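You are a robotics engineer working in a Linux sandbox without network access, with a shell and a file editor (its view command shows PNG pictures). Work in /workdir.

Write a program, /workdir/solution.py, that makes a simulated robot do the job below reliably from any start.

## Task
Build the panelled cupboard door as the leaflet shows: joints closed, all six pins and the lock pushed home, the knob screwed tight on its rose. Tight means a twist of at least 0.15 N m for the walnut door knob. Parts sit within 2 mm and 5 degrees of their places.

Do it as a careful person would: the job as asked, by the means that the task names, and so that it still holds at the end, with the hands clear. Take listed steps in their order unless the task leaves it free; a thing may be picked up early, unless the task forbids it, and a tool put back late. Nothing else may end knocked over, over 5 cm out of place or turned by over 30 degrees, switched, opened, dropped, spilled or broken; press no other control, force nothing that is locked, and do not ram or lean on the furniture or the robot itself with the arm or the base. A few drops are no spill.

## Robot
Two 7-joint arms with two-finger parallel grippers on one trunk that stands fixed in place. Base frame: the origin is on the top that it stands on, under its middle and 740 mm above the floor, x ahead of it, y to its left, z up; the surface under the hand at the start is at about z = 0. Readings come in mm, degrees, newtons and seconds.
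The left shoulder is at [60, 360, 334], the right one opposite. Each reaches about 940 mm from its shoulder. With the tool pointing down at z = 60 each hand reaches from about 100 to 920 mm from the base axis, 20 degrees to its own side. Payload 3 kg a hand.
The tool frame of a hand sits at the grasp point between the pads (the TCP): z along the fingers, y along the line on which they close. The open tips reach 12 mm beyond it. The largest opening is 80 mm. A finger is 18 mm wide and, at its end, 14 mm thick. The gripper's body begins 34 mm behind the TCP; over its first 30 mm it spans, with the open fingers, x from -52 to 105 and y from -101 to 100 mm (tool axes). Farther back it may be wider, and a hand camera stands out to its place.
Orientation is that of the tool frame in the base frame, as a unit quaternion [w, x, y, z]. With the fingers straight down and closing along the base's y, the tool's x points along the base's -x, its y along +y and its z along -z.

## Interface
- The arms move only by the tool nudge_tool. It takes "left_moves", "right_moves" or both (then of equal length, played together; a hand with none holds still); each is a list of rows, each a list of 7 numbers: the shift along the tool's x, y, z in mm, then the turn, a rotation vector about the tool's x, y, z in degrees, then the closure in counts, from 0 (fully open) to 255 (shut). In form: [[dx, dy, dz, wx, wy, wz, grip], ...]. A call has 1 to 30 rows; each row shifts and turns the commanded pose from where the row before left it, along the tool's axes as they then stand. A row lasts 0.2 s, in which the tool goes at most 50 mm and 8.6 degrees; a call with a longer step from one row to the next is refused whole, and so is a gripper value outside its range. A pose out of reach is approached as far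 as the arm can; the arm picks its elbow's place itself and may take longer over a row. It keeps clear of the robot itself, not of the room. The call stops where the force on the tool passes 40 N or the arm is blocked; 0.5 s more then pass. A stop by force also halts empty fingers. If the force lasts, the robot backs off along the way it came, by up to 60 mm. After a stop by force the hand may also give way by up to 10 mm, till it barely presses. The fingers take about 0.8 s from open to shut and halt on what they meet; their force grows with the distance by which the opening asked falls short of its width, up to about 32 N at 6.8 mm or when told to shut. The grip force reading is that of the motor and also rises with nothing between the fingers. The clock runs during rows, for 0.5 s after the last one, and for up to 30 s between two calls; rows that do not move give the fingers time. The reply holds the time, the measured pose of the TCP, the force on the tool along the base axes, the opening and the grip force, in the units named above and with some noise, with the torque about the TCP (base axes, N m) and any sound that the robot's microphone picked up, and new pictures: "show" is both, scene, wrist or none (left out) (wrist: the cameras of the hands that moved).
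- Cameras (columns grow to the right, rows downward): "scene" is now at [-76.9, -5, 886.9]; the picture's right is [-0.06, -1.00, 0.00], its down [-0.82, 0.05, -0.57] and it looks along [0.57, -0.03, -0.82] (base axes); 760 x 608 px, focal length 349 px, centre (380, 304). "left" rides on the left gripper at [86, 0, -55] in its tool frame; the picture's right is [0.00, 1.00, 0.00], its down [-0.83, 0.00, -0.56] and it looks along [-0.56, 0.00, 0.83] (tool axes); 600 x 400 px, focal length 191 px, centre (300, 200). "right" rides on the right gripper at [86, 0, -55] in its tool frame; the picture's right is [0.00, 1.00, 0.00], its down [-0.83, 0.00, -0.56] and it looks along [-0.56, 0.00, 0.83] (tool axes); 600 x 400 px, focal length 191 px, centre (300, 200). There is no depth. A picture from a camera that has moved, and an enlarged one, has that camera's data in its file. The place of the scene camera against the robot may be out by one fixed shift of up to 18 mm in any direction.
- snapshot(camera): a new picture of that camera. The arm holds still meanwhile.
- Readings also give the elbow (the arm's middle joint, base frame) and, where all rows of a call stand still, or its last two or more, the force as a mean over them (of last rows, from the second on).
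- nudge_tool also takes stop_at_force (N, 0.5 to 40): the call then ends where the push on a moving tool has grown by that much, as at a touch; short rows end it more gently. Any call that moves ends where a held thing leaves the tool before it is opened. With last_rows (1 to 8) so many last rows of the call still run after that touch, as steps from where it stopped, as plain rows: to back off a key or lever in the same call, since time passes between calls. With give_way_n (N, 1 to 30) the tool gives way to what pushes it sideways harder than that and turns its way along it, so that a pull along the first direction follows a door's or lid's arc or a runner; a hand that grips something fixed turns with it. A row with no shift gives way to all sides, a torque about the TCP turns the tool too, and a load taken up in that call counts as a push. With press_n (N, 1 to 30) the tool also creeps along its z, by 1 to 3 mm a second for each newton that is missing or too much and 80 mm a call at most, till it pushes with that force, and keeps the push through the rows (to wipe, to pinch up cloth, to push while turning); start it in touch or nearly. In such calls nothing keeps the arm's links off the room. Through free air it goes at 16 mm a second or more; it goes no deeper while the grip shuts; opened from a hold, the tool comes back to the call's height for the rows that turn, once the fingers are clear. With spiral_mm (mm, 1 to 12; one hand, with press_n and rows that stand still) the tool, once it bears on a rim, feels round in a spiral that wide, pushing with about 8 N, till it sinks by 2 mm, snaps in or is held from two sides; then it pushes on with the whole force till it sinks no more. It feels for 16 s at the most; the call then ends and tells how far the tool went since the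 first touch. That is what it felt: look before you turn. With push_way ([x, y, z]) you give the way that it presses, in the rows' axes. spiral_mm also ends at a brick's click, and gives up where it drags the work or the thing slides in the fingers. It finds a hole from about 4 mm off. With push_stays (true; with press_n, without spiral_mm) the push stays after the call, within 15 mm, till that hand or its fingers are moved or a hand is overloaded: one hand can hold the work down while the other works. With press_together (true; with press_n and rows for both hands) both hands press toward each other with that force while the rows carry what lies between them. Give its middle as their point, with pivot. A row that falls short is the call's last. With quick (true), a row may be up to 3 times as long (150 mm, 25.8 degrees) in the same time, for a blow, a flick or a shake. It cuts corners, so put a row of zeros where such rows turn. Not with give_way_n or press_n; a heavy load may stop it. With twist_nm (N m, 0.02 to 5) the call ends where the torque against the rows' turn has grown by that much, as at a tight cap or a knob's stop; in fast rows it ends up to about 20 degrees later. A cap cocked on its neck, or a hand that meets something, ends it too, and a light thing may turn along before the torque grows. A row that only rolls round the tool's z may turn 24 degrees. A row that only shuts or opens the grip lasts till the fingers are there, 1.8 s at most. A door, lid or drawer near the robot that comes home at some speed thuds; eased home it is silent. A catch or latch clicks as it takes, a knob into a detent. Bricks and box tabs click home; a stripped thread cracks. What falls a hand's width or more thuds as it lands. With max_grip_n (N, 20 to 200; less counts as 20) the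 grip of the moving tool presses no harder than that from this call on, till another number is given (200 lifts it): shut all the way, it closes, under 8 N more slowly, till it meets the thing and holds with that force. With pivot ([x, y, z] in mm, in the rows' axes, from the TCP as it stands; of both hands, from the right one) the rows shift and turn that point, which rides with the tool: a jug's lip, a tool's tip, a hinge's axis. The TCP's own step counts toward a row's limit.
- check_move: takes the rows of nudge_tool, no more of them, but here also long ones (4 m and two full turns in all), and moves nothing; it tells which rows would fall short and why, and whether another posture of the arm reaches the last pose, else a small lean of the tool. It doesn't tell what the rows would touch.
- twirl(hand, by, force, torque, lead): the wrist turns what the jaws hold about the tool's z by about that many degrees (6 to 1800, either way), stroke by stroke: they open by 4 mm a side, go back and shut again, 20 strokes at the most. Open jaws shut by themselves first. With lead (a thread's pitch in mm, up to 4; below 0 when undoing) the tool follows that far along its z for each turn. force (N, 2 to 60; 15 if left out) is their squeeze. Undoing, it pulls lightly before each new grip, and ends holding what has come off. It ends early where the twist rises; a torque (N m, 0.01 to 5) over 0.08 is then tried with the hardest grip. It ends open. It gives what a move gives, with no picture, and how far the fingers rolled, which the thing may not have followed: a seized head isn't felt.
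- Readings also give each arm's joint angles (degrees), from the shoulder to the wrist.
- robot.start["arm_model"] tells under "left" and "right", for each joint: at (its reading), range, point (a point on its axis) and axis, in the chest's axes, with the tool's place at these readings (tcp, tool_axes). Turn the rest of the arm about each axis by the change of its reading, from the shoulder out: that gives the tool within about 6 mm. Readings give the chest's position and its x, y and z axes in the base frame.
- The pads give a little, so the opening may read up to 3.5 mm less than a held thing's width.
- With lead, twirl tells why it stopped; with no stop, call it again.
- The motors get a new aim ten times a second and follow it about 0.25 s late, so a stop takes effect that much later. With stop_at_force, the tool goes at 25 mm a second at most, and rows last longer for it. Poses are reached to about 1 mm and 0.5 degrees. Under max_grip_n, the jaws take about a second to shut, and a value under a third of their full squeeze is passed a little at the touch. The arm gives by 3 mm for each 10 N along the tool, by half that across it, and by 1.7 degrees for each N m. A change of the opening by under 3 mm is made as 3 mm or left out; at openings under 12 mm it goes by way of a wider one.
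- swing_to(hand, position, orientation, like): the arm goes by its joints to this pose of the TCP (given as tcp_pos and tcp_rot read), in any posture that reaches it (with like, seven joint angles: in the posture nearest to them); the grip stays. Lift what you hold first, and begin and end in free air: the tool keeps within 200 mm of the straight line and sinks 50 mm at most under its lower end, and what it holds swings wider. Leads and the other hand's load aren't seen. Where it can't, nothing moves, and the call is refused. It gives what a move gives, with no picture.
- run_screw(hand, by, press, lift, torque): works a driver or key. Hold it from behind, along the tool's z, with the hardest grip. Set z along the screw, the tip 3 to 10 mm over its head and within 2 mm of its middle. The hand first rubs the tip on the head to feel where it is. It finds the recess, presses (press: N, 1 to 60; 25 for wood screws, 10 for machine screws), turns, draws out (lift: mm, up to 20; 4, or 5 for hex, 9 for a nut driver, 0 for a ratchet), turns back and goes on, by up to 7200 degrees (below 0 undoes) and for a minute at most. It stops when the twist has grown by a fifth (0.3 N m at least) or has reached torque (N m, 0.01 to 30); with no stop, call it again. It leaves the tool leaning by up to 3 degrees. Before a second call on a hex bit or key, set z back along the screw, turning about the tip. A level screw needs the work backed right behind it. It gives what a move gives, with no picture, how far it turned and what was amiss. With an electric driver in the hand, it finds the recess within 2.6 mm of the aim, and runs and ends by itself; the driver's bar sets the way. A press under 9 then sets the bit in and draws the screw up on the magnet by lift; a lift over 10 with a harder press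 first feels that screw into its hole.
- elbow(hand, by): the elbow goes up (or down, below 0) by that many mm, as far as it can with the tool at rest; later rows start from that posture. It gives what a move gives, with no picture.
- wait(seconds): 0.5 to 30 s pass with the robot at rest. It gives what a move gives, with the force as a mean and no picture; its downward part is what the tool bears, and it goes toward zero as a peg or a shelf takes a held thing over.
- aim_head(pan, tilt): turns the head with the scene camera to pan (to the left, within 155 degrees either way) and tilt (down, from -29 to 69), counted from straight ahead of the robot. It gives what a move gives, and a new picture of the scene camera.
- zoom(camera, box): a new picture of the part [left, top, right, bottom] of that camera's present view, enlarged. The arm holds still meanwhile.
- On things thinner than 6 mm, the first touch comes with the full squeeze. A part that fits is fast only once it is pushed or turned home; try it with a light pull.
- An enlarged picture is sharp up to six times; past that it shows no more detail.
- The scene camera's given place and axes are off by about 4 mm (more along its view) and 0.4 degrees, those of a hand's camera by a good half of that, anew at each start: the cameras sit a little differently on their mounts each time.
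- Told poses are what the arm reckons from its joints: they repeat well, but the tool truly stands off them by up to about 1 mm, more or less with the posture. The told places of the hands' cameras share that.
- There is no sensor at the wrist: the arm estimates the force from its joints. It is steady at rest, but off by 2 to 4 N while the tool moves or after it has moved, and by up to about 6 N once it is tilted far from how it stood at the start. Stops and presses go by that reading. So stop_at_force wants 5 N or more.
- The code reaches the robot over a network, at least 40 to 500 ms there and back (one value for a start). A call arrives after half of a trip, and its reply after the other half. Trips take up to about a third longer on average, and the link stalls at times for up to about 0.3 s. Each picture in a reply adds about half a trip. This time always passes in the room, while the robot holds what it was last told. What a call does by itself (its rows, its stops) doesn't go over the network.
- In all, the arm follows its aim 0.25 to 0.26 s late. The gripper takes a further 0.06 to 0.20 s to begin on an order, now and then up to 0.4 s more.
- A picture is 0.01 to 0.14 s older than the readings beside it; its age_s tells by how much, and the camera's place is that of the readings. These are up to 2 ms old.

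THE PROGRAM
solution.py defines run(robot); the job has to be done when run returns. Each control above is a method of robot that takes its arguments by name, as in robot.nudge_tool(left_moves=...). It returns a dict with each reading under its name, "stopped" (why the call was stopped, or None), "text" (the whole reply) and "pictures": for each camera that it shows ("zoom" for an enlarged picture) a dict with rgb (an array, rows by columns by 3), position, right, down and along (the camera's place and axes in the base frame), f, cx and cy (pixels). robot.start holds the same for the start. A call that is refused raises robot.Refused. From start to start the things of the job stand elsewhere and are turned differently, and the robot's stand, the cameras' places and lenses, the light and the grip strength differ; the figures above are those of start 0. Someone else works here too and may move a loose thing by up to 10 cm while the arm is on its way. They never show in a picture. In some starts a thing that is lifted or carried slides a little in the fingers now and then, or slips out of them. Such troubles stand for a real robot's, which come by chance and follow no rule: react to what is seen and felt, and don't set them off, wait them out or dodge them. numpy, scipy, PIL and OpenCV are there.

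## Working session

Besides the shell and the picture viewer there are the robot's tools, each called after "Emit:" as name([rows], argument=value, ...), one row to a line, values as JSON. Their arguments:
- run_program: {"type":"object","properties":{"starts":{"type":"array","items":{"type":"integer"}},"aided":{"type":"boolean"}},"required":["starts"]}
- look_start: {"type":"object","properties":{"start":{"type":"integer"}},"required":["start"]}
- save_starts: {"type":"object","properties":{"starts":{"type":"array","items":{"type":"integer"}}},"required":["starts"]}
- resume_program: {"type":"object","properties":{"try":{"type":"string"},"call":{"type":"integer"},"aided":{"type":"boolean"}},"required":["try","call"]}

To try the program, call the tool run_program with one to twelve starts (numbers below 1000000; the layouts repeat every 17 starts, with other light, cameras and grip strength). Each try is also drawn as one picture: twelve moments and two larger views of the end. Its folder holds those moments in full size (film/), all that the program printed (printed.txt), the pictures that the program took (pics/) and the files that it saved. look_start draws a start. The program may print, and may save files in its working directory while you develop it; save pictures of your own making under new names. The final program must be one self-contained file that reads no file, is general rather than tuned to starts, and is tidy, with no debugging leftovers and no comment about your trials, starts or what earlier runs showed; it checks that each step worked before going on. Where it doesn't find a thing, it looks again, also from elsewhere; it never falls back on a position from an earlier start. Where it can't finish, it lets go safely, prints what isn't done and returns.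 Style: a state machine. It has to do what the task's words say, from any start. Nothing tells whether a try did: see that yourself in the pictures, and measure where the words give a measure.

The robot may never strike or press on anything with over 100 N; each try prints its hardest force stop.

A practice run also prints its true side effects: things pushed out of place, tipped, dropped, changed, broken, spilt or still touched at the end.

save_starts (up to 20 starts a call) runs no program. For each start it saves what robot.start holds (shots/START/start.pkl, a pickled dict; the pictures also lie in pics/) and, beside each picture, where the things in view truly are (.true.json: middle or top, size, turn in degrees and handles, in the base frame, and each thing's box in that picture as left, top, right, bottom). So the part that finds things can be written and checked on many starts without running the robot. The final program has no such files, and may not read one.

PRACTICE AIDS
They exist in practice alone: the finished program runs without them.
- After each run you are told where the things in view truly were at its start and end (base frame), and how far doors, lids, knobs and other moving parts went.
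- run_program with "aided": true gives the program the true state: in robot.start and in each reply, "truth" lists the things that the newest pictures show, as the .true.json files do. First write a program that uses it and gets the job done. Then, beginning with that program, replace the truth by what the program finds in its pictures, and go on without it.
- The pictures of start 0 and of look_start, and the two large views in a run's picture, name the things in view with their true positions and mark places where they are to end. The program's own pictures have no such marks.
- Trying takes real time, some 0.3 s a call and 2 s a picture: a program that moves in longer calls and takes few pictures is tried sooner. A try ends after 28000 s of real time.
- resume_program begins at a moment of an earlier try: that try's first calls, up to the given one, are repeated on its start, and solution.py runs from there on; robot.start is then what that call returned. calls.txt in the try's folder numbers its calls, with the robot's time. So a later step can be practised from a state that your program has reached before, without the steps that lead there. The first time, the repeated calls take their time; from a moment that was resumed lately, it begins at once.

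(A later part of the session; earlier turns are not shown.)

```bash
cd /workdir && cat src/d_arm.py src/e_bench.py
```

```text
# ---------------------------------------------------------------------------
# The arms
# ---------------------------------------------------------------------------

FULL_OPENING = 80.0
TIP = 12.2
PAD = 9.0  # half the width of a finger
UPPER_ARM, FOREARM = 327.0, 393.0
TOUCH_N, FIRM_N = 6.0, 25.0
HOME_JOINTS = [-18, -27, 0, 148, 0, 58, -18]


class Setback(Exception):
    """A step did not work out; the state machine recovers and tries again."""


def hand_boxes(opening):
    """The bulk of a hand in the tool frame: the two pads first, then the fingers, body, camera and wrist."""
    half = opening / 2
    pad = box(span(PAD), (half, half + 14), (-9, TIP))
    return [pad, pad * [1, -1, 1], box(span(10.5), span(half + 24), (-21, -9)),
            box(span(11), span(half + 31), (-34, -21)), box(span(32), span(102), (-110, -34)),
            box(span(52), span(55), (-90, -46)), box((0, 95), span(55), (-90, -49)),
            box((0, 108), span(55), (-90, -66)), box(span(60), span(60), (-300, -90))]


def zoom_box(view, points):
    """The box of the picture's proportions that holds the points."""
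    pixels, size = view.project(points), np.array(view.rgb.shape[1::-1])
    low, high = np.clip(pixels.min(axis=0), 0, size), np.clip(pixels.max(axis=0), 0, size)
    extent = size * max(*(high - low) / size, 1 / 6)
    corner = np.clip((low + high - extent) / 2, 0, size - extent)
    return [int(value) for value in (*corner, *(corner + extent))]


def heading(hand):
    return Pose(rot=hand.rot @ FINGERS_DOWN).yaw


class Arm:
    """One arm with its gripper and camera. Every move starts from the measured pose."""

    def __init__(self, robot, side, readings):
        self.robot, self.side, self.readings = robot, side, readings
        self.sign = 1 if side == "left" else -1
        self.shoulder = np.array([60.0, 360.0 * self.sign, 334.0])
        self.home = tool(420, 480 * self.sign, 300)
        self.closure = 0
        self.camera = Camera()
        self.full_view = View(robot.start["pictures"][side], Camera())

    @property
    def pose(self):
        w, x, y, z = self.readings[f"{self.side}_tcp_rot"]
        return Pose(self.readings[f"{self.side}_tcp_pos"], Rotation.from_quat([x, y, z, w]).as_matrix())

    @property
    def opening(self):
        return self.readings[f"{self.side}_gripper_width"]

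    def holds(self, width):
        return abs(self.opening - width + 1) < 3 and self.readings[f"{self.side}_gripper_force"] > 8

    def easy_heading(self, point):
        """The hand's heading above a point with the wrist in the middle of its range."""
        x, y, _ = point - self.shoulder
        return np.degrees(np.arctan2(y, x)) - 45 * self.sign

    def roll(self, pose):
        """How far the wrist is turned from the middle of its range; near the ends its joint tells which."""
        roll = wrap(heading(pose) - self.easy_heading(pose.pos))
        now = self.sign * (self.readings[f"{self.side}_joint angles"][6] + 45)
        return now + wrap(roll - now) if abs(roll) > 160 else roll

    def wrist(self, pose):
        behind = pose.pos - 207 * pose.axis
        inward = (self.shoulder - behind) * [1, 1, 0]
        return behind + 88 * unit(inward - inward @ pose.axis * pose.axis)

    def forearm(self, pose):
        """Points from the wrist to the raised elbow."""
        wrist = self.wrist(pose)
        line, stretch = unit(self.shoulder - wrist), length(self.shoulder - wrist)
        along = (FOREARM ** 2 - UPPER_ARM ** 2 + stretch ** 2) / (2 * stretch)
        raised = max(0, FOREARM ** 2 - along ** 2) ** 0.5 * unit(UP - line[2] * line)
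        return np.linspace(wrist, wrist + along * line + raised, 6)

    def strain(self, pose):
        """Zero for an easy pose, infinite for one out of reach."""
        stretch, roll = length(self.wrist(pose) - self.shoulder), abs(self.roll(pose))
        if not 238 < stretch < 712 or roll > 158:
            return np.inf
        return max(0, stretch - 660, 290 - stretch) / 50 + max(0, roll - 120) / 40

    def path(self, start, goal, step, turn_step):
        """Poses on a line or, if the way is long, an arc round the shoulder. The hand turns the way it has room for."""
        ends = np.array([complex(*(pose.pos - self.shoulder)[:2]) for pose in (start, goal)])
        yaws = np.array([self.easy_heading(pose.pos) + self.roll(pose) for pose in (start, goal)])
        if abs(wrap(yaws[1] - yaws[0])) < 5 and abs(ends[1] - ends[0]) < 30:
            yaws[1] = yaws[0] + wrap(yaws[1] - yaws[0])
        leans = [turn_of(pose.rot @ FINGERS_DOWN @ turn(-UP * yaw)) for pose, yaw in zip((start, goal), yaws)]
        far = np.hypot(abs(np.log(ends[1] / ends[0])) * abs(ends).max(), goal.pos[2] - start.pos[2])
        count = int(np.ceil(max(far / step, (abs(yaws[1] - yaws[0]) + length(leans[1] - leans[0])) / turn_step, 1)))
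        spots = np.linspace(start.pos, goal.pos, count + 1)
        if abs(ends[1] - ends[0]) > 100:
            arc = np.exp(np.linspace(*np.log(ends), count + 1))
            spots[:, :2] = self.shoulder[:2] + np.c_[arc.real, arc.imag]
        turns = zip(np.linspace(*leans, count + 1), np.linspace(*yaws, count + 1))
        return [Pose(spot, turn(lean) @ turn(UP * yaw) @ FINGERS_DOWN) for spot, (lean, yaw) in zip(spots, turns)][1:]

    def rows(self, goals, step, turn_step, pause):
        """Rows through the goals, with `pause` still rows at each so that no corner is cut."""
        poses = [self.pose]
        for goal in goals:
            poses += self.path(poses[-1], goal, step, turn_step) + [goal] * pause
        changes = (a.inv @ b for a, b in zip(poses[:-1], poses[1:]))
        return [[*change.pos.tolist(), *turn_of(change.rot).tolist(), self.closure] for change in changes]

    def send(self, rows, **options):
        """Play rows; returns why they were stopped, if they were."""
        for first in range(0, len(rows), 30):
            self.readings.update(self.robot.nudge_tool(**{f"{self.side}_moves": rows[first:first + 30]}, **options))
            if self.readings["stopped"]:
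                break
        return self.readings["stopped"]

    def reaches(self, *goals):
        rows = self.rows(goals, 160, 60, 0)
        try:
            return "fall short" not in self.robot.check_move(**{f"{self.side}_moves": rows})["text"]
        except self.robot.Refused:
            return False

    def move(self, *goals, step=40, touch=None):
        """Go through the goals. With `touch` (N) stop at a contact; returns whether there was one."""
        stop = self.send(self.rows(goals, step, 8, 1), **({"stop_at_force": touch} if touch else {}))
        if stop and not (touch and "as much as was asked" in stop):
            raise Setback(stop)
        miss = self.pose.inv @ goals[-1]
        if not touch and (length(miss.pos) > 10 or length(turn_of(miss.rot)) > 5):
            raise Setback(f"the {self.side} arm fell short of its goal")
        return bool(stop)

    def feel(self, goal, way, touch=TOUCH_N, beyond=5.0):
        """Go along `way` to a touch near the goal, slowly at the last; returns how far short of it that came."""
        far = (goal.pos - self.pose.pos) @ way > 9
        if not (far and self.move(goal.moved(-6 * way), step=5, touch=touch)):
            self.move(goal.moved(beyond * way), step=1.5, touch=touch)
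        return (goal.pos - self.pose.pos) @ way

    def grip(self, opening):
        closure = int(np.clip(round(255 * (1 - opening / FULL_OPENING)), 0, 255))
        if closure != self.closure or abs(self.opening - opening) > 2:
            self.closure = closure
            self.send([[0] * 6 + [closure]])

    def untwist(self):
        """At home, undo the twist that the upper arm gathers on its ways."""
        if abs(self.readings[f"{self.side}_joint angles"][2]) > 30:
            place, rot = (list(self.readings[f"{self.side}_tcp_{key}"]) for key in ("pos", "rot"))
            self.readings.update(self.robot.swing_to(hand=self.side, position=place, orientation=rot, like=HOME_JOINTS))

    def would_show(self, pose, points):
        """Whether the camera would have the points in sight, in front of the fingers."""
        self.full_view.told = pose @ CAMERA_MOUNT
        pixels, fingers = self.full_view.project(points), self.full_view.project(pose @ [PAD, 0, TIP])
        return np.all((pixels > 10) & (pixels < [2 * fingers[0] - 10, fingers[1]]))

    def look(self, points):
        """An enlarged picture of the points."""
        self.full_view.told = self.pose @ CAMERA_MOUNT
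        reply = self.robot.zoom(camera=self.side, box=zoom_box(self.full_view, points))
        return View(reply["pictures"]["zoom"], self.camera, self.opening)


# ---------------------------------------------------------------------------
# The bench: what is where, how it can be taken and where there is room
# ---------------------------------------------------------------------------

SAFE_Z = 54.0  # above everything that stands on the board
PLAY = 7.0  # the jaws open this much wider than a part
EASEL = Pose([110, 0, 0], turn(LEFT * -30)) @ box([0], np.linspace(-225, 225, 31), np.linspace(0, 315, 22))


def floors(shape, near=BOARD_Z):
    """The heights at which a part may rest, the nearest first."""
    return sorted({0, BOARD_Z, STORED_AT.get(shape, BOARD_Z), 18, 24, DOOR_Z}, key=lambda floor: abs(floor - near))


def on_peg(rose):
    return abs(rose.pos[2] - STORED_AT[ROSE]) < 3


@dataclass
class Hold:
    """A way to take a part: the hand's pose, the part's once the jaws have shut, and what speaks against it."""
    cost: float
    hand: Pose
    part: Pose
    width: float
    grounded: bool = False  # the fingertips go down to what the part rests on

    @property
    def grip(self):
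        return self.part.inv @ self.hand


def posed(shape, pose, rot):
    """The pose with another rotation about the shape's middle."""
    return Pose(pose @ shape.middle - rot @ shape.middle, rot)


def wood_holds(shape, pose):
    """Across the part, in its middle or beside it, with the hand upright or leaning."""
    across = pose.rot[:, 0 if shape is CLOSING else 1]
    level = unit(across * [1, 1, 0])
    righted = turn(unit(np.cross(across, level)) * angle_between(across, level)) @ pose.rot
    part = posed(shape, pose, turn(UP * pose.yaw) if pose.tilt < 3 else righted)
    frame = part @ flat(0, 0, GRIP_HEIGHT.get(shape, 15), 90 * (shape is CLOSING))
    for offset, yaw, tilt in itertools.product((0, 17, -17, 28, -28), (0, 180), (0, 20, -20)):
        yield Hold(abs(offset) / 30 + abs(tilt) / 15, frame @ tool(offset, 0, 0, yaw, tilt), part, shape.width)


def upright_holds(shape, pose):
    part = posed(shape, pose, turn(UP * pose.yaw))
    grounded = shape is ROSE and not on_peg(part)
    for yaw in range(0, 360, 15 if shape is LOCK else 30):
        yield Hold(0, part @ tool(0, 0, TIP if grounded else GRIP_HEIGHT[shape], yaw), part, shape.width, grounded)


def toppled_holds(shape, pose):
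    """Across a toppled part with a corner of the pads, so that the hand can tilt it up; or else by its ends."""
    inverted = pose.tilt > 150
    ground = (pose @ shape.corners)[:, 2].min()
    for yaw in range(0, 180, 45) if inverted else [np.degrees(np.arctan2(*pose.axis[1::-1]))]:
        part = posed(shape, pose, turn(UP * yaw) @ turn(LEFT * (180 if inverted else pose.tilt)))
        for height, way, tilt in itertools.product(WAISTS[shape], (0, 180), (0, 20, 31, -40, -51)):
            hand, waist = tool(0, 0, 0, yaw + way, tilt), part @ [0, 0, height]
            corner = waist - UP * min(waist[2] - ground, shape.width / 2)
            yield Hold(0.2 * abs(height - WAISTS[shape][0]) + abs(tilt) / 100,
                       hand.moved(corner - hand @ [PAD * np.sign(tilt), 0, TIP]), part, shape.width, True)
        for offset, way in itertools.product(() if inverted else (0, 4, -4, 7, -7), span(90)):
            hand = tool(*(part @ shape.middle)[:2], ground + TIP, yaw + way) @ Pose(AHEAD * offset)
            yield Hold(2 + abs(offset) / 4, hand, part, shape.height, True)


def holds(thing):
    ways = wood_holds if not thing.shape.round else toppled_holds if thing.toppled else upright_holds
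    return ways(thing.shape, thing.pose)


def attitudes(thing):
    """How a part may be put aside: righted or, failing that, still toppled. A rose is let go on edge, to fall over."""
    shape = thing.shape
    if not thing.toppled:
        return [Pose()]
    return [shape.on_side(74).moved(UP * 34), shape.turned(AHEAD * 180)] if shape is ROSE else [Pose(), shape.on_side()]


class Bench:
    """The door's frame, the easel, the places of the parts and the parts that still lie about."""

    def __init__(self):
        self.door = None
        self.easel = np.zeros((0, 3))
        self.places = leaflet()
        self.loose = []
        self.refuted = []

    @property
    def board(self):
        return self.door @ BOARD_IN_DOOR

    def place_of(self, shape):
        return next(place for place in self.places if place.shape is shape)

    def free_rails(self):
        """The rails whose tenons have not yet entered the closing stile's mortises."""
        rails = (place for place in self.places if place.shape in (TOP_RAIL, NARROW_RAIL, WIDE_RAIL))
        return [rail for rail in rails if (self.place_of(CLOSING).at.inv @ rail.home.pos)[0] < -80]

    def built(self):
        return [Fit(place.shape, self.door @ place.at, 1.0) for place in self.places if place.at]

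    def obstacles(self, but=None):
        if not self.door:
            return self.easel
        things = [Fit(shape, self.door @ pose) for shape, pose in FIXTURES] + self.built() + self.loose
        return np.vstack([self.easel] + [thing.pose @ thing.shape.bulk for thing in things if thing is not but])

    def on_board(self, points, margin=0.0):
        return np.all(np.abs(self.board.inv @ points)[:, :2] < BOARD.corners[:, :2].max(axis=0) + margin, axis=1)

    def headroom(self, points):
        """How high the lowest of the points is above the board or the table."""
        return np.min(points[:, 2] - BOARD_Z * self.on_board(points, 12))

    def clearance(self, arm, hand, boxes, obstacles):
        """How far the hand keeps from the obstacles, its body from the ground and the forearm from the easel."""
        forearm = length(self.easel[:, None] - arm.forearm(hand)).min(initial=np.inf) - 85
        body = self.headroom(hand @ np.vstack(boxes[3:])) if self.door else np.inf
        return min(gap(obstacles[length(obstacles - hand.pos) < 330], hand, boxes), body, forearm)

    def blockers(self, room, but=None):
        """The loose things that reach into boxes in the door's frame."""
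        return [thing for thing in self.loose
                if thing is not but and gap(thing.pose @ thing.shape.bulk, self.door, room) < 0]

    def refute(self, thing):
        """Rule out a find that a close look did not bear out; a convincing one only the second time."""
        again = any(same_place(thing.shape, thing.pose, other) for other in self.refuted)
        self.refuted.append(replace(thing, support=float(again or thing.support < GOOD)))

    def known(self, shape):
        """What a search for the shape is to pass over."""
        return self.built() + self.loose + [thing for thing in self.refuted if thing.shape is shape]

    def neighbours(self, thing):
        """The loose things that leave no room for a finger beside a thing, the nearest first."""
        def distance(other):
            return gap(other.pose @ other.shape.bulk, thing.pose, [thing.shape.corners])

        return sorted((other for other in self.loose if other is not thing and distance(other) < 22), key=distance)

    def spots(self, thing):
        """Poses on the board, in the door's frame, that leave room all round and to work in; nearest first."""
        shape, now = thing.shape, self.door.inv @ thing.pose
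        obstacles = self.obstacles(thing)
        rooms = [one for place in self.places if not place.done or place.shape is CLOSING for one in place.room]
        poses = [flat(x, y, BOARD_Z, yaw) for x in range(-20, 261, 20) for y in range(-400, 401, 25)
                 for yaw in ((0,) if shape.round else (0, 90))]
        poses.sort(key=lambda pose: length(pose.pos - now.pos) + 0.5 * length(pose.pos - BOARD_IN_DOOR.pos))
        room = 50 if thing.toppled else 26
        for pose in poses:
            if (length(pose.pos - now.pos) > 40 and self.on_board(self.door @ pose @ shape.corners, -8).all()
                    and gap(pose @ shape.bulk, Pose(), rooms) > 12
                    and gap(obstacles, self.door @ pose, [shape.corners]) > room):
                yield pose

    def shoves(self, thing):
        """Short shifts over the board that bring a thing no nearer to any other."""
        obstacles, outline = self.obstacles(thing), [thing.shape.corners]
        least = min(gap(obstacles, thing.pose, outline) - 1, 4)
        for far, yaw in itertools.product((15, 30, 45, 60), range(0, 360, 45)):
            shift = turn(UP * (thing.pose.yaw + yaw)) @ AHEAD * far
            way = (thing.pose.moved(share * shift) for share in (0.25, 0.5, 0.75, 1))
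            if (self.on_board(grown(thing.pose.pos[None] + shift, 20)).all()
                    and all(gap(obstacles, pose, outline) > least for pose in way)):
                yield shift

    def take_stock(self, views):
        """Find the parts that are not yet built in; the large ones first, since a small one may fit a piece of them."""
        zones = [self.board @ flat(x, y) for x in span(125) for y in (-375, -125, 125, 375)]
        self.loose = []
        missing = Counter(place.shape for place in self.places if not place.at)
        for shape in sorted(missing, key=lambda shape: -shape.size):
            floor = STORED_AT.get(shape, BOARD_Z)
            self.loose += locate(views, shape, zones, 130, (floor,), missing[shape], self.known(shape))
```

```bash
cd /workdir && sed -n 1,400p src/f_job.py
```

```text
# ---------------------------------------------------------------------------
# The state machine
# ---------------------------------------------------------------------------

MAX_STEPS = 100  # for each place
BOARD_SPREAD = (30, 30, 20, 0.5, 0.5, 8)
WIDE_REACHES = (6, 5, 4, 3, 2, 1.2, 0.8)
POKES = np.vstack([np.zeros(3), circle(1.1, 0, count=6), circle(2.2, 0, count=12)])
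KNOB_TWIST, KNOB_LEAD = 0.25, 0.8


class State(Enum):
    FIND_BOARD = auto()
    CALIBRATE = auto()
    SURVEY = auto()
    CHOOSE = auto()
    LOOK_AROUND = auto()
    MAKE_ROOM = auto()
    EXAMINE = auto()
    GRASP = auto()
    CARRY = auto()
    SET_DOWN = auto()
    INSPECT = auto()
    GUIDE = auto()
    GATHER = auto()
    LINE_UP = auto()
    PUSH = auto()
    PRESS = auto()
    TURN_LOCK = auto()
    SCREW = auto()
    CLOSE_UP = auto()
    SQUARE_UP = auto()
    RECOVER = auto()
    FINISH = auto()
    END = auto()


@dataclass
class Errand:
    """A loose thing that is to be brought to one of some poses in the door's frame."""
    thing: Fit
    goals: list = ()
    place: Place = None  # none if it is only put aside or back
    hold: Hold = None  # while it is held
    returning: bool = False

    @property
    def exact(self):
        """Whether the thing may have to find a hole or a stud."""
        return self.thing.shape.round and bool(self.place or self.returning)


@dataclass
class Course:
    """Hand poses for an arm to go through, and what they are to bring about."""
    cost: float
    hands: list
    opening: float
    hold: Hold = None
    goal: Pose = None
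    arm: Arm = None


def hover(hand, shape, turned=0.0):
    """The pose above a hand's pose from which a part is examined."""
    return tool(*hand.pos[:2], 105 if shape.round else 135, heading(hand) + turned)


class Builder:
    """Each state is a method that does one step, checks it and returns the next state."""

    def __init__(self, robot):
        readings = dict(robot.start)
        self.robot, self.bench, self.scene = robot, Bench(), Camera()
        self.arms = [Arm(robot, side, readings) for side in ("left", "right")]
        self.calibrated = self.closed = self.square = False
        self.overview = self.place = self.errand = self.course = self.trouble = None

    def run(self):
        state, steps = State.FIND_BOARD, Counter()
        while state is not State.END:
            steps[self.place] += 1
            if steps[self.place] > MAX_STEPS and not self.holding():
                state, self.trouble = State.FINISH, self.trouble or "no headway"
            try:
                state = getattr(self, state.name.lower())()
            except (Setback, self.robot.Refused) as trouble:
                self.trouble = trouble
                state = State.END if state is State.FINISH else State.RECOVER
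        missing = [place.name for place in self.bench.places if not place.done] + ["squaring up"] * (not self.square)
        print(f"Not done: {', '.join(missing)} (last trouble: {self.trouble})." if missing else "The door is built.")

    # -- Moving and looking ---------------------------------------------------

    def holding(self):
        return bool(self.errand and self.errand.hold and self.arm.holds(self.errand.hold.width))

    def travel(self, goal):
        """Go to the goal, or above it if it is low, by the lowest clear way; returns whether there is one."""
        arm, obstacles, boxes = self.arm, self.bench.obstacles(), hand_boxes(self.arm.opening)
        if self.holding():
            boxes.append(self.errand.hold.grip.inv @ self.errand.thing.shape.corners)

        def above(pose, floor):
            return pose.moved(UP * max(0, floor - (pose @ np.vstack(boxes))[:, 2].min()))

        def clear(pose):
            return self.bench.clearance(arm, pose, boxes, obstacles) > 5

        start, goal = arm.pose, above(goal, SAFE_Z)
        for extra in (0, 18, 45, 90, 160, 240):
            rise, end = (above(pose, SAFE_Z + extra) for pose in (start, goal))
            way = [rise, end] if rise.pos[2] > start.pos[2] + 1 else [end]
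            if end.pos[2] > goal.pos[2] + 1 and clear(goal):
                way.append(goal)
            if all(map(clear, arm.path(rise, end, 30, 15))) and arm.reaches(*way):
                arm.move(*way, step=20 if self.holding() else 40)
                return True
        return False

    def go_above(self, goal):
        if not self.travel(goal):
            raise Setback(f"no clear way for the {self.arm.side} arm")

    def go_home(self):
        if length(self.arm.pose.pos - self.arm.home.pos) > 10:
            self.go_above(self.arm.home)
            self.arm.untwist()

    def use(self, arm):
        """Only one arm is out at a time."""
        if arm is not self.arm:
            self.go_home()
            self.arm = arm

    def best(self, courses, but=None, arms=None):
        """The easiest of the courses that an arm can run with clear fingers, if there is one."""
        obstacles, rated = self.bench.obstacles(but), []
        for arm, course in itertools.product(arms or self.arms, courses):
            rolls = [arm.roll(hand) for hand in (arm.pose, *course.hands)]
            effort = sum(map(arm.strain, course.hands)) + np.abs(np.diff(rolls)).sum() / 240
            cost = course.cost + effort + 0.3 * (arm is not self.arm)
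            if cost < np.inf:
                boxes = hand_boxes(course.opening)
                room = min(self.bench.clearance(arm, hand, boxes, obstacles) for hand in course.hands)
                if room > 1.5:
                    rated.append(replace(course, cost=cost + max(0, 7 - room) / 3, arm=arm))
        for course in sorted(rated, key=lambda course: course.cost)[:20]:
            if course.arm is not self.arm:
                self.go_home()
            if course.arm.reaches(*(hand.moved(UP * high) for hand in course.hands for high in (50, 0, 50))):
                return course
        return None

    def approach(self, hands, opening, arms=None):
        """Bring a hand above the easiest of some poses and return that pose."""
        course = self.best([Course(0, [hand.moved(UP * 35)], opening) for hand in hands], arms=arms)
        if not course:
            raise Setback("a pose is out of reach")
        self.use(course.arm)
        hand = course.hands[0].moved(-UP * 35)
        self.go_above(hand)
        self.arm.grip(opening)
        return hand

    def descend(self, hand):
        level = hand.at_height((hand.pos[2] + self.arm.pose.pos[2]) / 2)
        if self.arm.move(level, hand, step=5, touch=TOUCH_N + 2) and self.arm.pose.pos[2] > hand.pos[2] + 2.5:
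            raise Setback("the fingers met something on their way down")

    def observe(self, wish, shown, framed):
        """A picture of the `framed` points from about the wished hand pose, with the `shown` ones in sight."""
        arm, eye, options = self.arm, wish @ CAMERA_MOUNT.pos, []
        shifts = np.vstack([np.outer((0, 30, 60, 110), UP), circle(40, 0, count=8), circle(80, 40, count=8)])
        for shift, yaw, tilt in itertools.product(shifts, range(-150, 181, 30), (0, 20, -20)):
            rot = tool(0, 0, 0, heading(wish) + yaw, tilt).rot
            hand = Pose(eye + shift - rot @ CAMERA_MOUNT.pos, rot)
            options.append((length(shift) / 40 + abs(yaw) / 60 + abs(tilt) / 15 + arm.strain(hand), hand))
        obstacles, boxes = self.bench.obstacles(), hand_boxes(arm.opening)
        usable = (hand for cost, hand in sorted(options, key=lambda option: option[0])
                  if cost < np.inf and arm.would_show(hand, shown)
                  and self.bench.clearance(arm, hand, boxes, obstacles) > 8)
        if not any(self.travel(hand) for hand in itertools.islice(usable, 15)):
            raise Setback("no place to look from")
        return arm.look(framed)

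    def tiles(self, board):
        """The two halves of the board, enlarged by the scene camera."""
        halves = (board @ rectangle(span(255), (-20 * side, 520 * side), 10) for side in (1, -1))
        boxes = (zoom_box(self.overview, half) for half in halves)
        return [View(self.robot.zoom(camera="scene", box=one)["pictures"]["zoom"], self.scene) for one in boxes]

    def find_stile(self, view, stile):
        expected = self.bench.door @ stile.at
        seen = fit([view], stile.shape, expected, (4, 4, 1.5, 0.5, 0.5, 2), WIDE_REACHES)
        if seen.support < 0.6:
            seen = max([seen, *locate([view], stile.shape, [expected], 30)], key=lambda one: one.support)
        if seen.support < FOUND or abs(wrap(seen.pose.yaw - expected.yaw)) > 20:
            raise Setback(f"the {stile.name} is not where it was")
        return seen.pose.levelled(seen.pose.pos[2])

    def align(self, view, shape):
        """Take the door's frame from one of its stiles in a hand's picture, so that the places on it lie true."""
        stile = self.bench.place_of(shape)
        for thing in self.bench.built():
            if thing.shape.round:
                view.hide([thing.pose @ solid for solid in thing.shape.solids])
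        self.bench.door = self.find_stile(view, stile) @ stile.home.inv
        stile.at = stile.home

    def stile_under(self, place):
        return CLOSING if place.shape.round and place.home.pos[0] > 62 else HANGING

    # -- Finding things -------------------------------------------------------

    def find_board(self):
        """Find the board, which way round it lies, and the easel."""
        bench = self.bench
        for arm in self.arms:
            self.use(arm)
        self.go_home()
        for gaze in (None, (0, 55), (25, 50), (-25, 50)):
            if gaze:
                self.robot.aim_head(pan=gaze[0], tilt=gaze[1])
            self.overview = View(self.robot.snapshot(camera="scene")["pictures"]["scene"], self.scene)
            boards = locate([self.overview], BOARD, [flat(500, 0)], 400, (0,), spread=BOARD_SPREAD)
            if boards:
                break
        else:
            raise Setback("the kit board is not in sight")
        tiles = self.tiles(boards[0].pose)
        board = fit(tiles, BOARD, boards[0].pose, BOARD_SPREAD, WIDE_REACHES[:5]).pose
        tiles[0].balance(board @ BOARD.cloud)
        self.register(board, board.levelled(0))
        doors = [board.levelled(0) @ way @ BOARD_IN_DOOR.inv for way in (Pose(), HALF_TURN)]
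        bench.door = max(doors, key=lambda door: sum(fit(tiles, shape, door @ pose, (2,) * 6).support
                                                     for shape, pose in FIXTURES[:2]))
        self.find_easel()
        return State.SURVEY if self.calibrated else State.CALIBRATE

    def find_easel(self):
        """Find the easel with the leaflet; if it cannot be made out, all the room behind the board is left to it."""
        door = self.bench.door
        feet = locate([self.overview], EASEL_FOOT, [door @ flat(-250, 0)], 250, (0,), spread=(30, 30, 1, 0.5, 0.5, 8))
        easels = [foot.pose if abs(wrap(foot.pose.yaw - door.yaw)) < 90 else foot.pose @ HALF_TURN for foot in feet]
        self.bench.easel = np.vstack([pose @ EASEL for pose in easels or [door @ flat(-185, y) for y in span(120)]])

    def register(self, seen, true):
        """Correct the scene camera so that it sees the board where it truly is."""
        self.scene.correction = self.overview.told.inv @ true @ seen.inv @ self.overview.pose

    def calibrate(self):
        """Learn how each hand's camera sits by looking at the hanging stile from four sides."""
        bench, board = self.bench, self.bench.board
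        for arm in self.arms:
            self.use(arm)
            stile, fits = bench.door @ flat(0, 0, BOARD_Z), []
            for roll, height in ((135, 170), (45, 110), (-45, 170), (-135, 110)):
                spot = stile @ [40, 0, height - BOARD_Z]
                view = self.observe(tool(*spot, arm.easy_heading(spot) + roll * arm.sign),
                                    stile.pos[None], stile @ grown(HANGING.corners, 20 if fits else 50))
                if not fits:
                    view.balance(stile @ box(range(30, 110, 10), range(-100, 101, 10), [0]))
                found = locate([view], HANGING, [stile], 45)
                fits += [one for one in found if abs(wrap(one.pose.yaw - stile.yaw)) < 20]
                stile = fits[-1].pose.levelled(BOARD_Z) if fits else stile
            if len(fits) < 3:
                raise Setback(f"the {arm.side} camera did not make out the hanging stile")
            for _ in range(2):
                arm.camera.correction, stile = camera_correction(fits, stile)
                fits = [fit([one.edges[0].view], HANGING, stile, (2, 2, 2, 1, 1, 1)) for one in fits]
            bench.door = stile.at_height(0)
        self.register(board, bench.board)
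        self.calibrated = True
        return State.FIND_BOARD

    def survey(self):
        """With the arms out of the way, see where the loose parts are."""
        self.go_home()
        tiles = self.tiles(self.bench.board)
        self.bench.take_stock(tiles)
        return State.CHOOSE

    def look_around(self):
        """The scene camera has missed a part: search the board and its surroundings with the hands' cameras."""
        bench, shape = self.bench, self.place.shape
        last = self.errand.thing.pose if self.errand else bench.board
        zones = [bench.board @ flat(x, y) for x in (-150, 0, 150) for y in (-400, -200, 0, 200, 400)]
        things = []
        for zone in sorted(zones, key=lambda zone: length(zone.pos - last.pos)):
            efforts = [abs(length(zone.pos - arm.shoulder) - 560) + 100 * (arm is not self.arm) for arm in self.arms]
            self.use(self.arms[np.argmin(efforts)])
            shown, framed = (zone @ rectangle(span(half), span(half), 0) for half in (60, 90 + shape.size))
            view = self.observe(tool(*zone.pos[:2], 200, self.arm.easy_heading(zone.pos)), shown, framed)
            things = distinct(things + locate([view], shape, [zone], 110, floors(shape), known=bench.known(shape)), 1)
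            if things and things[0].support > FAIR:
                break
        if not things:
            bench.refuted, self.place.at = [], self.place.start  # it may lie at its place after all
            raise Setback(f"the {self.place.name} is nowhere to be seen")
        bench.loose += things
        return State.CHOOSE

    # -- Bringing a part to its place -----------------------------------------

    def plan(self, errand, arms=None, pose=None):
        """The best way to take a thing, were it at `pose`, and bring it to one of the goals (or just to take it)."""
        thing, shape, courses = replace(errand.thing, pose=pose or errand.thing.pose), errand.thing.shape, []
        if errand.place and thing.toppled and shape is not PIN:
            return None
        for hold in holds(thing):
            first, opening = hold.hand.moved(UP * 4 * hold.grounded), hold.width + PLAY
            for goal in errand.goals:
                last = (self.bench.door @ goal @ hold.grip).moved(-UP * 3 * (shape in STORED_AT and goal.pos[2] > 15))
                if last.axis[2] < -0.2:
                    cost = hold.cost + 0.5 * shape.round * abs((goal @ hold.grip).rot[0, 1])
                    courses.append(Course(cost, [first, last], opening, hold, goal))
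            courses += [] if errand.goals else [Course(hold.cost, [first], opening, hold)]
        return self.best(courses, errand.thing, arms)

    def take_on(self, errand):
        """Make the errand the present one; returns whether there is a way to do it."""
        self.errand, self.course = errand, self.plan(errand)
        return bool(self.course)

    def choose(self):
        """Decide what the leaflet's next place needs."""
        bench = self.bench
        self.place = place = next((place for place in bench.places if not place.done), None)
        if not self.closed and (not place or place.shape is PIN):
            return State.CLOSE_UP
        if not place:
            return State.SQUARE_UP
        if place.at:
            return State.INSPECT
        things = [thing for thing in bench.loose if thing.shape is place.shape]
        if not things:
            return State.LOOK_AROUND
        for thing in things:
            if not bench.blockers(place.room, thing) and self.take_on(Errand(thing, place.goals, place)):
                return State.EXAMINE
        self.errand = Errand((bench.blockers(place.room, things[0]) or things)[0])
        return State.MAKE_ROOM

    def put_aside(self, thing):
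        """Take on putting a thing where there is room: righted, or else so that it can be righted from there."""
        spots, ways = list(itertools.islice(self.bench.spots(thing), 0, 80, 4)), attitudes(thing)
        for attitude, spot in itertools.product(ways, spots):
            turned = [spot @ flat(0, 0, 0, yaw) for yaw in range(0, 360, 45 if thing.shape.round else 180)]
            righted, goals = ([pose @ way for pose in turned] for way in (ways[0], attitude))
            if attitude is not ways[0]:
                goals = [goal for goal in goals if self.plan(Errand(thing, righted[::2]), pose=self.bench.door @ goal)]
            if goals and self.take_on(Errand(thing, goals)):
                return True
        return False

    def put_one_aside(self, things):
        return any(self.plan(Errand(thing)) and self.put_aside(thing) for thing in things)

    def make_room(self):
        """Put aside what is in the way or lies awkwardly; if no finger fits beside it, move a neighbour or shove it."""
        thing = self.errand.thing
        if self.put_one_aside([thing]):
            return State.EXAMINE
        if not thing.examined:
            hands = [tool(*thing.pose.pos[:2], 105, yaw) for yaw in range(0, 360, 45)]
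            self.look_closely(thing, self.approach(hands, 40))
            return State.CHOOSE
        neighbours = self.bench.neighbours(thing)
        if self.put_one_aside(other for other in neighbours if other.shape is not PIN):
            return State.EXAMINE
        for shift in [] if thing.shape.round else self.bench.shoves(thing):
            if self.plan(Errand(thing), pose=thing.pose.moved(shift * (1 - 6 / length(shift)))):
                return self.shove(thing, shift)
        if self.put_one_aside(neighbours):
            return State.EXAMINE
        raise Setback("a part lies where it cannot be taken")

    def shove(self, thing, shift):
        """Draw a flat part along the board under the closed fingertips."""
        top = thing.pose @ [0, 0, WOOD] + UP * TIP
        hand = self.approach([tool(*top, thing.pose.yaw + yaw) for yaw in range(0, 360, 90)], 0)
        if abs(self.arm.feel(hand, -UP)) > 4:
            raise Setback("the part to be shoved is not under the fingers")
        self.arm.send(self.arm.rows([self.arm.pose.moved(shift)], 3, 8, 1), press_n=8)
        return State.SURVEY

    def find_again(self, views, thing):
        """Refine a thing's pose from close by; returns whether it is there."""
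        shape, bench = thing.shape, self.bench
        others = bench.built() + [other for other in bench.loose if other is not thing]
        heights = floors(shape, thing.pose.pos[2])
        found = locate(views, shape, [thing.pose], 8, heights[:1])
        if not found or found[0].support < FAIR:
            found = locate(views, shape, [thing.pose], 35, heights, known=others)
        if not found:
            return False
```

```bash
cd /workdir && sed -n 401,800p src/f_job.py
```

```text
        pose = found[0].pose
        if found[0].toppled or (pose.tilt > 3 and not shape.round):
            pose = fit(views, shape, pose, (8, 8, 8, 20, 20, 8)).pose
        alike = not shape.round and shape is not CLOSING
        thing.pose = pose @ HALF_TURN if alike and abs(wrap(pose.yaw - thing.pose.yaw)) > 90 else pose
        return True

    def find_groove(self, rail, hover, groove):
        """Look at both sides of a rail and turn its frame so that the groove is where the door has it."""
        striped = {1: 0.05, -1: 0.05}
        for side in striped:
            wish = hover.moved(rail.pose.rot @ [0, 115 * side, 0] - 40 * hover.rot[:, 0])
            view = self.observe(wish, rail.pose @ rail.shape.corners, rail.pose @ grown(rail.shape.corners, 20))
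            found = self.find_again([view], rail)
            _, aside, above = rail.pose.inv @ view.pose.pos
            if found and side * aside - rail.shape.width / 2 > 0.25 * above:
                striped[side] = stripes(view, rail)
        if max(striped.values()) < 1.5 * min(striped.values()):
            self.bench.refute(rail)
            raise Setback("the rail's groove could not be made out")
        if max(striped, key=striped.get) != groove:
            rail.pose = rail.pose @ HALF_TURN

    def look_closely(self, thing, hand):
        """Look at a thing from above the hand's pose, at a turned one from two sides, and if need be from another."""
        shape, corners = thing.shape, thing.pose @ thing.shape.corners
        aside = -80 * np.sign(self.arm.roll(hand))
        for turns in ((aside, 0) if shape.round else (0,), (2 * aside,)):
            views = [self.observe(hover(hand, shape, turned), corners, grown(corners, 30)) for turned in turns][::-1]
            if self.find_again(views, thing):
                break
        else:
            self.bench.refute(thing)
            raise Setback("a part is not where it was seen")
        if shape is LOCK and not thing.toppled:
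            thing.pose = along_slot(views, thing.pose)
        if shape is ROSE and not on_peg(thing.pose) and max(chamfer(view, thing.pose) for view in views) < 0.08:
            thing.pose = thing.pose @ shape.turned(AHEAD * 180)
        thing.examined = True

    def examine(self):
        """Look at the thing from close by, just before it is taken."""
        errand, thing = self.errand, self.errand.thing
        self.use(self.course.arm)
        if errand.place and errand.place.groove:
            self.find_groove(thing, hover(self.course.hands[0], thing.shape), errand.place.groove)
            if not self.take_on(replace(errand, goals=errand.goals[:1])):
                return State.MAKE_ROOM
            self.use(self.course.arm)
        self.look_closely(thing, self.course.hands[0])
        self.course = self.plan(self.errand, [self.arm])
        return State.GRASP if self.course else State.CHOOSE

    def grasp(self):
        arm, errand, hold = self.arm, self.errand, self.course.hold
        arm.grip(hold.width + PLAY)
        self.go_above(hold.hand)
        self.descend(hold.hand.moved(UP * 5 * hold.grounded))
        if hold.grounded and arm.feel(hold.hand, -UP, beyond=3) > 3:
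            raise Setback("the fingers met something on their way down")
        arm.grip(0)
        if not arm.holds(hold.width):
            raise Setback("the jaws did not close on the part")
        self.bench.loose.remove(errand.thing)
        miss = (arm.pose.pos - hold.hand.pos) * [1, 1, not hold.grounded] @ hold.hand.rot
        errand.goals, errand.hold = [self.course.goal], replace(hold, hand=hold.hand @ Pose(miss * [1, 0, 1]))
        return State.CARRY

    def check_hold(self):
        """See whether the thing has slid in the fingers."""
        arm, hold, shape = self.arm, self.errand.hold, self.errand.thing.shape
        if not self.holding():
            raise Setback("the part slipped out of the fingers")
        hand, held = arm.pose, arm.pose @ hold.grip.inv
        view = arm.look(grown(held @ shape.corners, 15))
        spread = (1.5, 0.3, 6, 0.5, 0.5, 1) if shape.round else (6, 0.5, 4, 1, 6, 1)
        shifts = [(0, 0, 0), (0, 0, 4), (0, 0, 8), (6, 0, 0), (-6, 0, 0)]
        starts = (held.moved(hand.rot @ shift) for shift in shifts)
        unmoved, *others = (fit([view], shape, start, spread, WIDE_REACHES[2:], hand.rot) for start in starts)
        seen = max([unmoved, *others], key=lambda one: one.support + 0.1 * (one is unmoved))
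        slide = held.inv @ seen.pose
        if seen.support > 0.7 and (length(slide @ shape.middle - shape.middle) > 2.5 or length(turn_of(slide.rot)) > 4):
            hold.hand = hold.part @ seen.pose.inv @ hand

    def carry(self):
        """Carry the thing above its goal, then see how it sits in the fingers and just where its hole is."""
        arm, errand, shape = self.arm, self.errand, self.errand.thing.shape
        hand, aims = self.bench.door @ errand.goals[0] @ errand.hold.grip, errand.place and shape.round
        self.go_above(tool(*hand.pos, heading(hand)) if aims else hand)
        self.check_hold()
        if aims:
            stile = self.stile_under(errand.place)
            view = arm.look(self.bench.door @ self.bench.place_of(stile).at @ grown(stile.corners, 8))
            view.hide([arm.pose @ errand.hold.grip.inv @ solid for solid in shape.solids])
            self.align(view, stile)
        return State.SET_DOWN

    def lower(self, hand):
        """Lower the held thing to the hand's pose, and on to its home in a hole; returns whether it got there."""
        place, shape = self.errand.place, self.errand.thing.shape
        if self.arm.feel(hand, -UP) > (1.8 if self.errand.exact else 11):
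            return False
        if place and shape in (PIN, ROSE, LOCK) and hand.tilt > 170:
            return self.arm.feel(hand.moved(place.home.pos - place.start.pos), -UP, beyond=2) < 8
        return True

    def set_down(self):
        """Lower the thing until it is felt to bear; on the rim of a hole, try again a little aside."""
        arm, errand, place, shape = self.arm, self.errand, self.errand.place, self.errand.thing.shape
        hand, width = self.bench.door @ errand.goals[0] @ errand.hold.grip, errand.hold.width
        self.closed = self.closed and not place
        self.go_above(hand)
        for shift in POKES if errand.exact else POKES[:1]:
            if shift.any():
                height = max(arm.pose.pos[2], hand.pos[2] + 2) + 3
                arm.move(arm.pose.at_height(height), hand.moved(shift).at_height(height), step=10)
            if self.lower(hand.moved(shift)):
                break
        else:
            raise Setback("the part did not go down to its place")
        if not self.holding():
            raise Setback("the part slipped out of the fingers")
        errand.hold = None
        if place:
            place.at, place.tight = place.home if shape.round else place.start, False
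        if place and shape is KNOB:
            return State.SCREW
        arm.grip(width + PLAY)
        return State.INSPECT if place else State.SURVEY

    # -- Getting a part home --------------------------------------------------

    def look_at_place(self, wish):
        """The part's fit at or near its place, in the door's frame."""
        bench, place, shape = self.bench, self.place, self.place.shape
        stile = bench.place_of(self.stile_under(place))
        part = bench.door @ np.vstack([pose @ shape.corners for pose in (place.home, place.at)])
        both = np.vstack([part, bench.door @ stile.at @ stile.shape.corners])
        view = self.observe(wish, part if shape.round else both, grown(both, 10))
        in_sight = view.open.copy()
        self.align(view, stile.shape)
        view.open = in_sight
        seen = self.find_sunk(view) if shape.round else self.find_in_lane(view)
        return replace(seen, pose=bench.door.inv @ seen.pose)

    def inspect(self):
        """See how far the part is from home, if need be from two sides, and what will get it there."""
        bench, place, shape = self.bench, self.place, self.place.shape
        x, y, _ = place.home.pos
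        stops = [(x, y, 100)] if shape.round else [(100, y / 2, 165), (place.start.pos[0] + 35, y, 70), (x, y, 70)]
        course = self.best([Course(0, [bench.door @ tool(*stop, yaw) for stop in stops], 40) for yaw in (0, 180)])
        if not course:
            raise Setback("the door is out of reach")
        self.use(course.arm)
        seen = self.look_at_place(course.hands[0])
        if seen.support < FAIR:
            with suppress(Setback):
                seen = max(seen, self.look_at_place(course.hands[0] @ HALF_TURN), key=lambda one: one.support)
        if seen.support < FOUND:
            place.at = None
            raise Setback(f"the {place.name} is not at its place")
        place.at = seen.pose
        out, _, high = place.at.pos - place.home.pos
        if shape is KNOB and (high > 3.5 or not place.tight):
            return State.SCREW
        if shape in (PIN, ROSE, LOCK) and high > (3 if place.tight else 1.5):
            return State.PRESS
        if shape is LOCK and abs(place.at.yaw) > 2:
            return State.TURN_LOCK
        if not shape.round and place.joint_gap > (1.0 if shape is PANEL else 0.8):
            if shape is CLOSING:
                return State.GATHER if bench.free_rails() else State.PUSH
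            return State.PUSH if shape is PANEL and out < 70 else State.GUIDE
        place.done = True
        return State.SURVEY

    def find_sunk(self, view):
        place, door = self.place, self.bench.door
        view.floor = DOOR_Z + (3 if place.shape is KNOB else -1)
        starts = (door @ place.home.moved(UP * high) for high in (0, 3, 6, 9, 12))
        spread = (0.4, 1.5, 4, 1, 1, 1)
        fits = (fit([view], place.shape, start, spread, (2, 2, 1.2, 0.8), door.rot) for start in starts)
        seen = max(fits, key=lambda one: one.support)
        return replace(seen, pose=along_slot([view], seen.pose)) if place.shape is LOCK else seen

    def find_in_lane(self, view):
        place, door = self.place, self.bench.door
        for other in self.bench.places:
            if other.done and not other.shape.round and other.shape is not PANEL and place.shape is not CLOSING:
                view.hide([door @ other.at @ solid for solid in other.shape.solids])
        outs = np.arange(0, place.start.pos[0] - place.home.pos[0] + 8, 6)
        starts = (door @ place.home.moved(AHEAD * out) for out in outs)
        spread = (6, 3, 0.7, 0.5, 0.5, 3)
        fits = (fit([view], place.shape, start, spread, WIDE_REACHES[2:], door.rot) for start in starts)
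        return max(fits, key=lambda one: one.evidence)

    def guide(self):
        """Take the part where it lies, line it up and slide it toward home as far as the fingers can follow."""
        arm, place, shape, door = self.arm, self.place, self.place.shape, self.bench.door
        grip = tool(25 * (shape is PANEL), 0, GRIP_HEIGHT.get(shape, 15))
        lying = place.at.levelled(BOARD_Z)
        hand = self.approach([door @ lying @ grip @ way for way in (Pose(), HALF_TURN)], shape.width + PLAY, [arm])
        self.descend(hand)
        arm.grip(0)
        if not arm.holds(shape.width):
            raise Setback(f"the jaws did not close on the {place.name}")
        grip, inward = (door @ lying).inv @ hand, -door.rot[:, 0]
        end = place.home.moved(AHEAD * 57 * (shape is PANEL))
        back = place.start if abs(lying.pos[1] - end.pos[1]) > 2.5 else lying
        try:
            for aside in (0, 0.9, -0.9, 1.8, -1.8):
                line = door @ end.moved(LEFT * aside) @ grip
                out = (line.pos - arm.pose.pos) @ inward
                out = max(out + 3, 0) if aside else max(out, back.pos[0] - end.pos[0])
                arm.move(line.moved(-inward * out), step=5, touch=TOUCH_N + 2)
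                if arm.feel(line, inward, beyond=4 * (shape is not PANEL)) < 3:
                    break
        finally:
            arm.grip(shape.width + PLAY)
        return State.INSPECT

    def push_part(self, place, frame, opening, beyond, goal=None):
        """Push a part home, or to a goal, with the fingers' edges, against the x axis of a frame given in the door's.

        Returns whether there was room for that; if not, the thing in the way becomes the errand.
        """
        edge, home = ((frame.inv @ pose @ place.shape.corners)[:, 0].max() for pose in (place.at, goal or place.home))
        blockers = self.bench.blockers([frame @ box((home, edge + 2 * PAD + 12), span(opening / 2 + 20), (-25, 30))])
        if blockers:
            self.errand = Errand(blockers[0])
            return False
        frame = self.bench.door @ frame
        hand = self.approach([frame @ tool(edge + PAD + 7, 0, 0, yaw) for yaw in (0, 180)], opening, [self.arm])
        self.descend(hand)
        inward = -frame.rot[:, 0]
        self.arm.feel(hand.moved(inward * (edge + 7 - home)), inward, beyond=beyond)
        self.arm.move(self.arm.pose.moved(-5 * inward))
        return True

    def shift_stile(self, by):
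        """Push the closing stile to the left by one of its ends; to the right if `by` is negative."""
        closing = self.bench.place_of(CLOSING)
        frame = flat(*closing.at.pos[:2], 25, -90 * np.sign(by))
        return self.push_part(closing, frame, 0, 0.3, closing.at.moved(LEFT * by))

    def measure_rails(self):
        view, door = self.measure_door(), self.bench.door
        for rail in self.bench.free_rails():
            seen = fit([view], rail.shape, door @ rail.home, (2, 3, 0.7, 0.5, 0.5, 4), WIDE_REACHES, door.rot)
            rail.at = door.inv @ seen.pose

    def gather(self):
        """The panels may have spread the outer rails: push them back, so that all tenons can meet their mortises."""
        self.measure_rails()
        stalled = self.place.at.pos[0] - self.place.home.pos[0] < 24
        spread = [rail for rail in self.bench.free_rails() if -rail.groove * rail.swing > (0.3 if stalled else 1)]
        for rail in spread:
            if not self.push_part(rail, rail.home.at_height(25) @ flat(28, 0, 0, -90 * rail.groove), 0, 0):
                return State.MAKE_ROOM
        if spread:
            self.measure_rails()
        return State.LINE_UP

    def line_up(self):
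        """Shift the closing stile so that no free tenon stands farther off its mortise than need be."""
        misses = [rail.swing - (self.place.at @ [-13, 0, 0])[1] for rail in self.bench.free_rails()] or [0]
        by = (min(misses) + max(misses)) / 2
        return State.PUSH if abs(by) < 0.5 or self.shift_stile(by) else State.MAKE_ROOM

    def push(self):
        place = self.place
        opening, beyond = (20, 1) if place.shape is PANEL else (FULL_OPENING, 4)
        return State.INSPECT if self.push_part(place, place.home.at_height(25), opening, beyond) else State.MAKE_ROOM

    def press(self):
        """Press a part home with the closed fingertips."""
        place = self.place
        top = self.bench.door @ place.home @ [0, 0, place.shape.height + TIP]
        opening = 12 * (place.shape is ROSE)
        hand = self.approach([tool(*top, self.bench.door.yaw + yaw) for yaw in range(0, 360, 90)], opening, [self.arm])
        short = self.arm.feel(hand, -UP, FIRM_N, 10)
        self.arm.move(self.arm.pose.moved(UP * 15), touch=FIRM_N)
        place.tight = short < 1
        if short > 6:
            place.at = None
            raise Setback(f"the {place.name} is stuck and has to come out again")
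        return State.INSPECT

    def take_in_place(self):
        """Shut the jaws on a turned part that sits at its place."""
        arm, place, door = self.arm, self.place, self.bench.door
        centre = door @ place.at @ [0, 0, GRIP_HEIGHT[place.shape]]
        hands = [tool(*centre, door.yaw + yaw) for yaw in (0, 180)]
        self.descend(self.approach(hands, place.shape.width + PLAY, [arm]))
        arm.grip(0)
        if not arm.holds(place.shape.width):
            raise Setback(f"the jaws did not close on the {place.name}")

    def turn_lock(self):
        """Turn the lock in its hole until the key slot runs across the stile."""
        self.take_in_place()
        self.arm.move(self.arm.pose @ flat(0, 0, 0, self.place.at.yaw))
        self.arm.grip(LOCK.width + PLAY)
        return State.INSPECT

    def screw(self):
        """Turn the knob down on its stud until the twist says that it is tight; a cocked one is first undone."""
        arm, place = self.arm, self.place
        if not arm.holds(KNOB.width):
            self.take_in_place()
        if place.tight:
            arm.readings.update(self.robot.twirl(hand=arm.side, by=-720, force=40, lead=-KNOB_LEAD))
        for _ in range(6):
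            arm.readings.update(self.robot.twirl(hand=arm.side, by=1800, force=15, torque=KNOB_TWIST, lead=KNOB_LEAD))
            if arm.readings["stopped"]:
                break
        place.tight = "rose to the torque" in (arm.readings["stopped"] or "")
        arm.grip(KNOB.width + 14)
        if not place.tight:
            raise Setback("the knob did not come tight")
        return State.INSPECT

    def measure_door(self):
        """See where the closing stile stands against the hanging stile; returns the picture."""
        bench, closing = self.bench, self.bench.place_of(CLOSING)
        stops = [(100, 0, 175), (160, 0, 70), (124, -125, 70), (124, 125, 70)]
        course = self.best([Course(0, [bench.door @ tool(*stop, yaw) for stop in stops], 40) for yaw in (0, 180)])
        self.use(course.arm if course else self.arm)
        both = bench.door @ np.vstack([HANGING.corners, closing.at @ CLOSING.corners])
        view = self.observe(course.hands[0] if course else bench.door @ tool(*stops[0]), both, grown(both, 10))
        self.align(view, HANGING)
        closing.at = bench.door.inv @ self.find_stile(view, closing)
        return view

    def close_up(self):
        """Pins and knob drag the door about: push it back against the fence when a joint has opened, and at the end."""
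        self.measure_door()
        closing = self.bench.place_of(CLOSING)
        if (closing.joint_gap > 1.2 or not self.place) and not self.push_part(closing, flat(0, 10, 34), 20, 10):
            return State.MAKE_ROOM
        self.closed = True
        return State.CHOOSE

    def square_up(self):
        """The joints have some play: push the closing stile along until the door is square."""
        self.measure_door()
        aside = self.bench.place_of(CLOSING).at.pos[1]
        self.square = abs(aside) < 0.6
        if self.square:
            return State.FINISH
        return State.SQUARE_UP if self.shift_stile(-aside) else State.MAKE_ROOM

    # -- When things go wrong, and at the end ---------------------------------

    def let_go(self):
        """Lower what is held until it bears, open the jaws and draw the hand clear."""
        arm, errand = self.arm, self.errand
        held = self.holding()
        if errand:
            errand.hold = None
        if held:
            arm.feel(arm.pose.at_height(TIP), -UP)
        if arm.closure == 255:
            arm.grip(arm.opening + PLAY)
        self.travel(arm.pose.at_height(max(arm.pose.pos[2], 110)))

    def recover(self):
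        """Put back what is still held and look at everything afresh."""
        errand = self.errand
        if self.holding() and not errand.returning:
            origin = self.bench.door.inv @ errand.hold.part
            self.errand = Errand(errand.thing, [origin], hold=errand.hold, returning=True)
            return State.CARRY
        self.let_go()
        return State.FIND_BOARD

    def finish(self):
        self.let_go()
        self.go_home()
        return State.END


def run(robot):
    Builder(robot).run()
```

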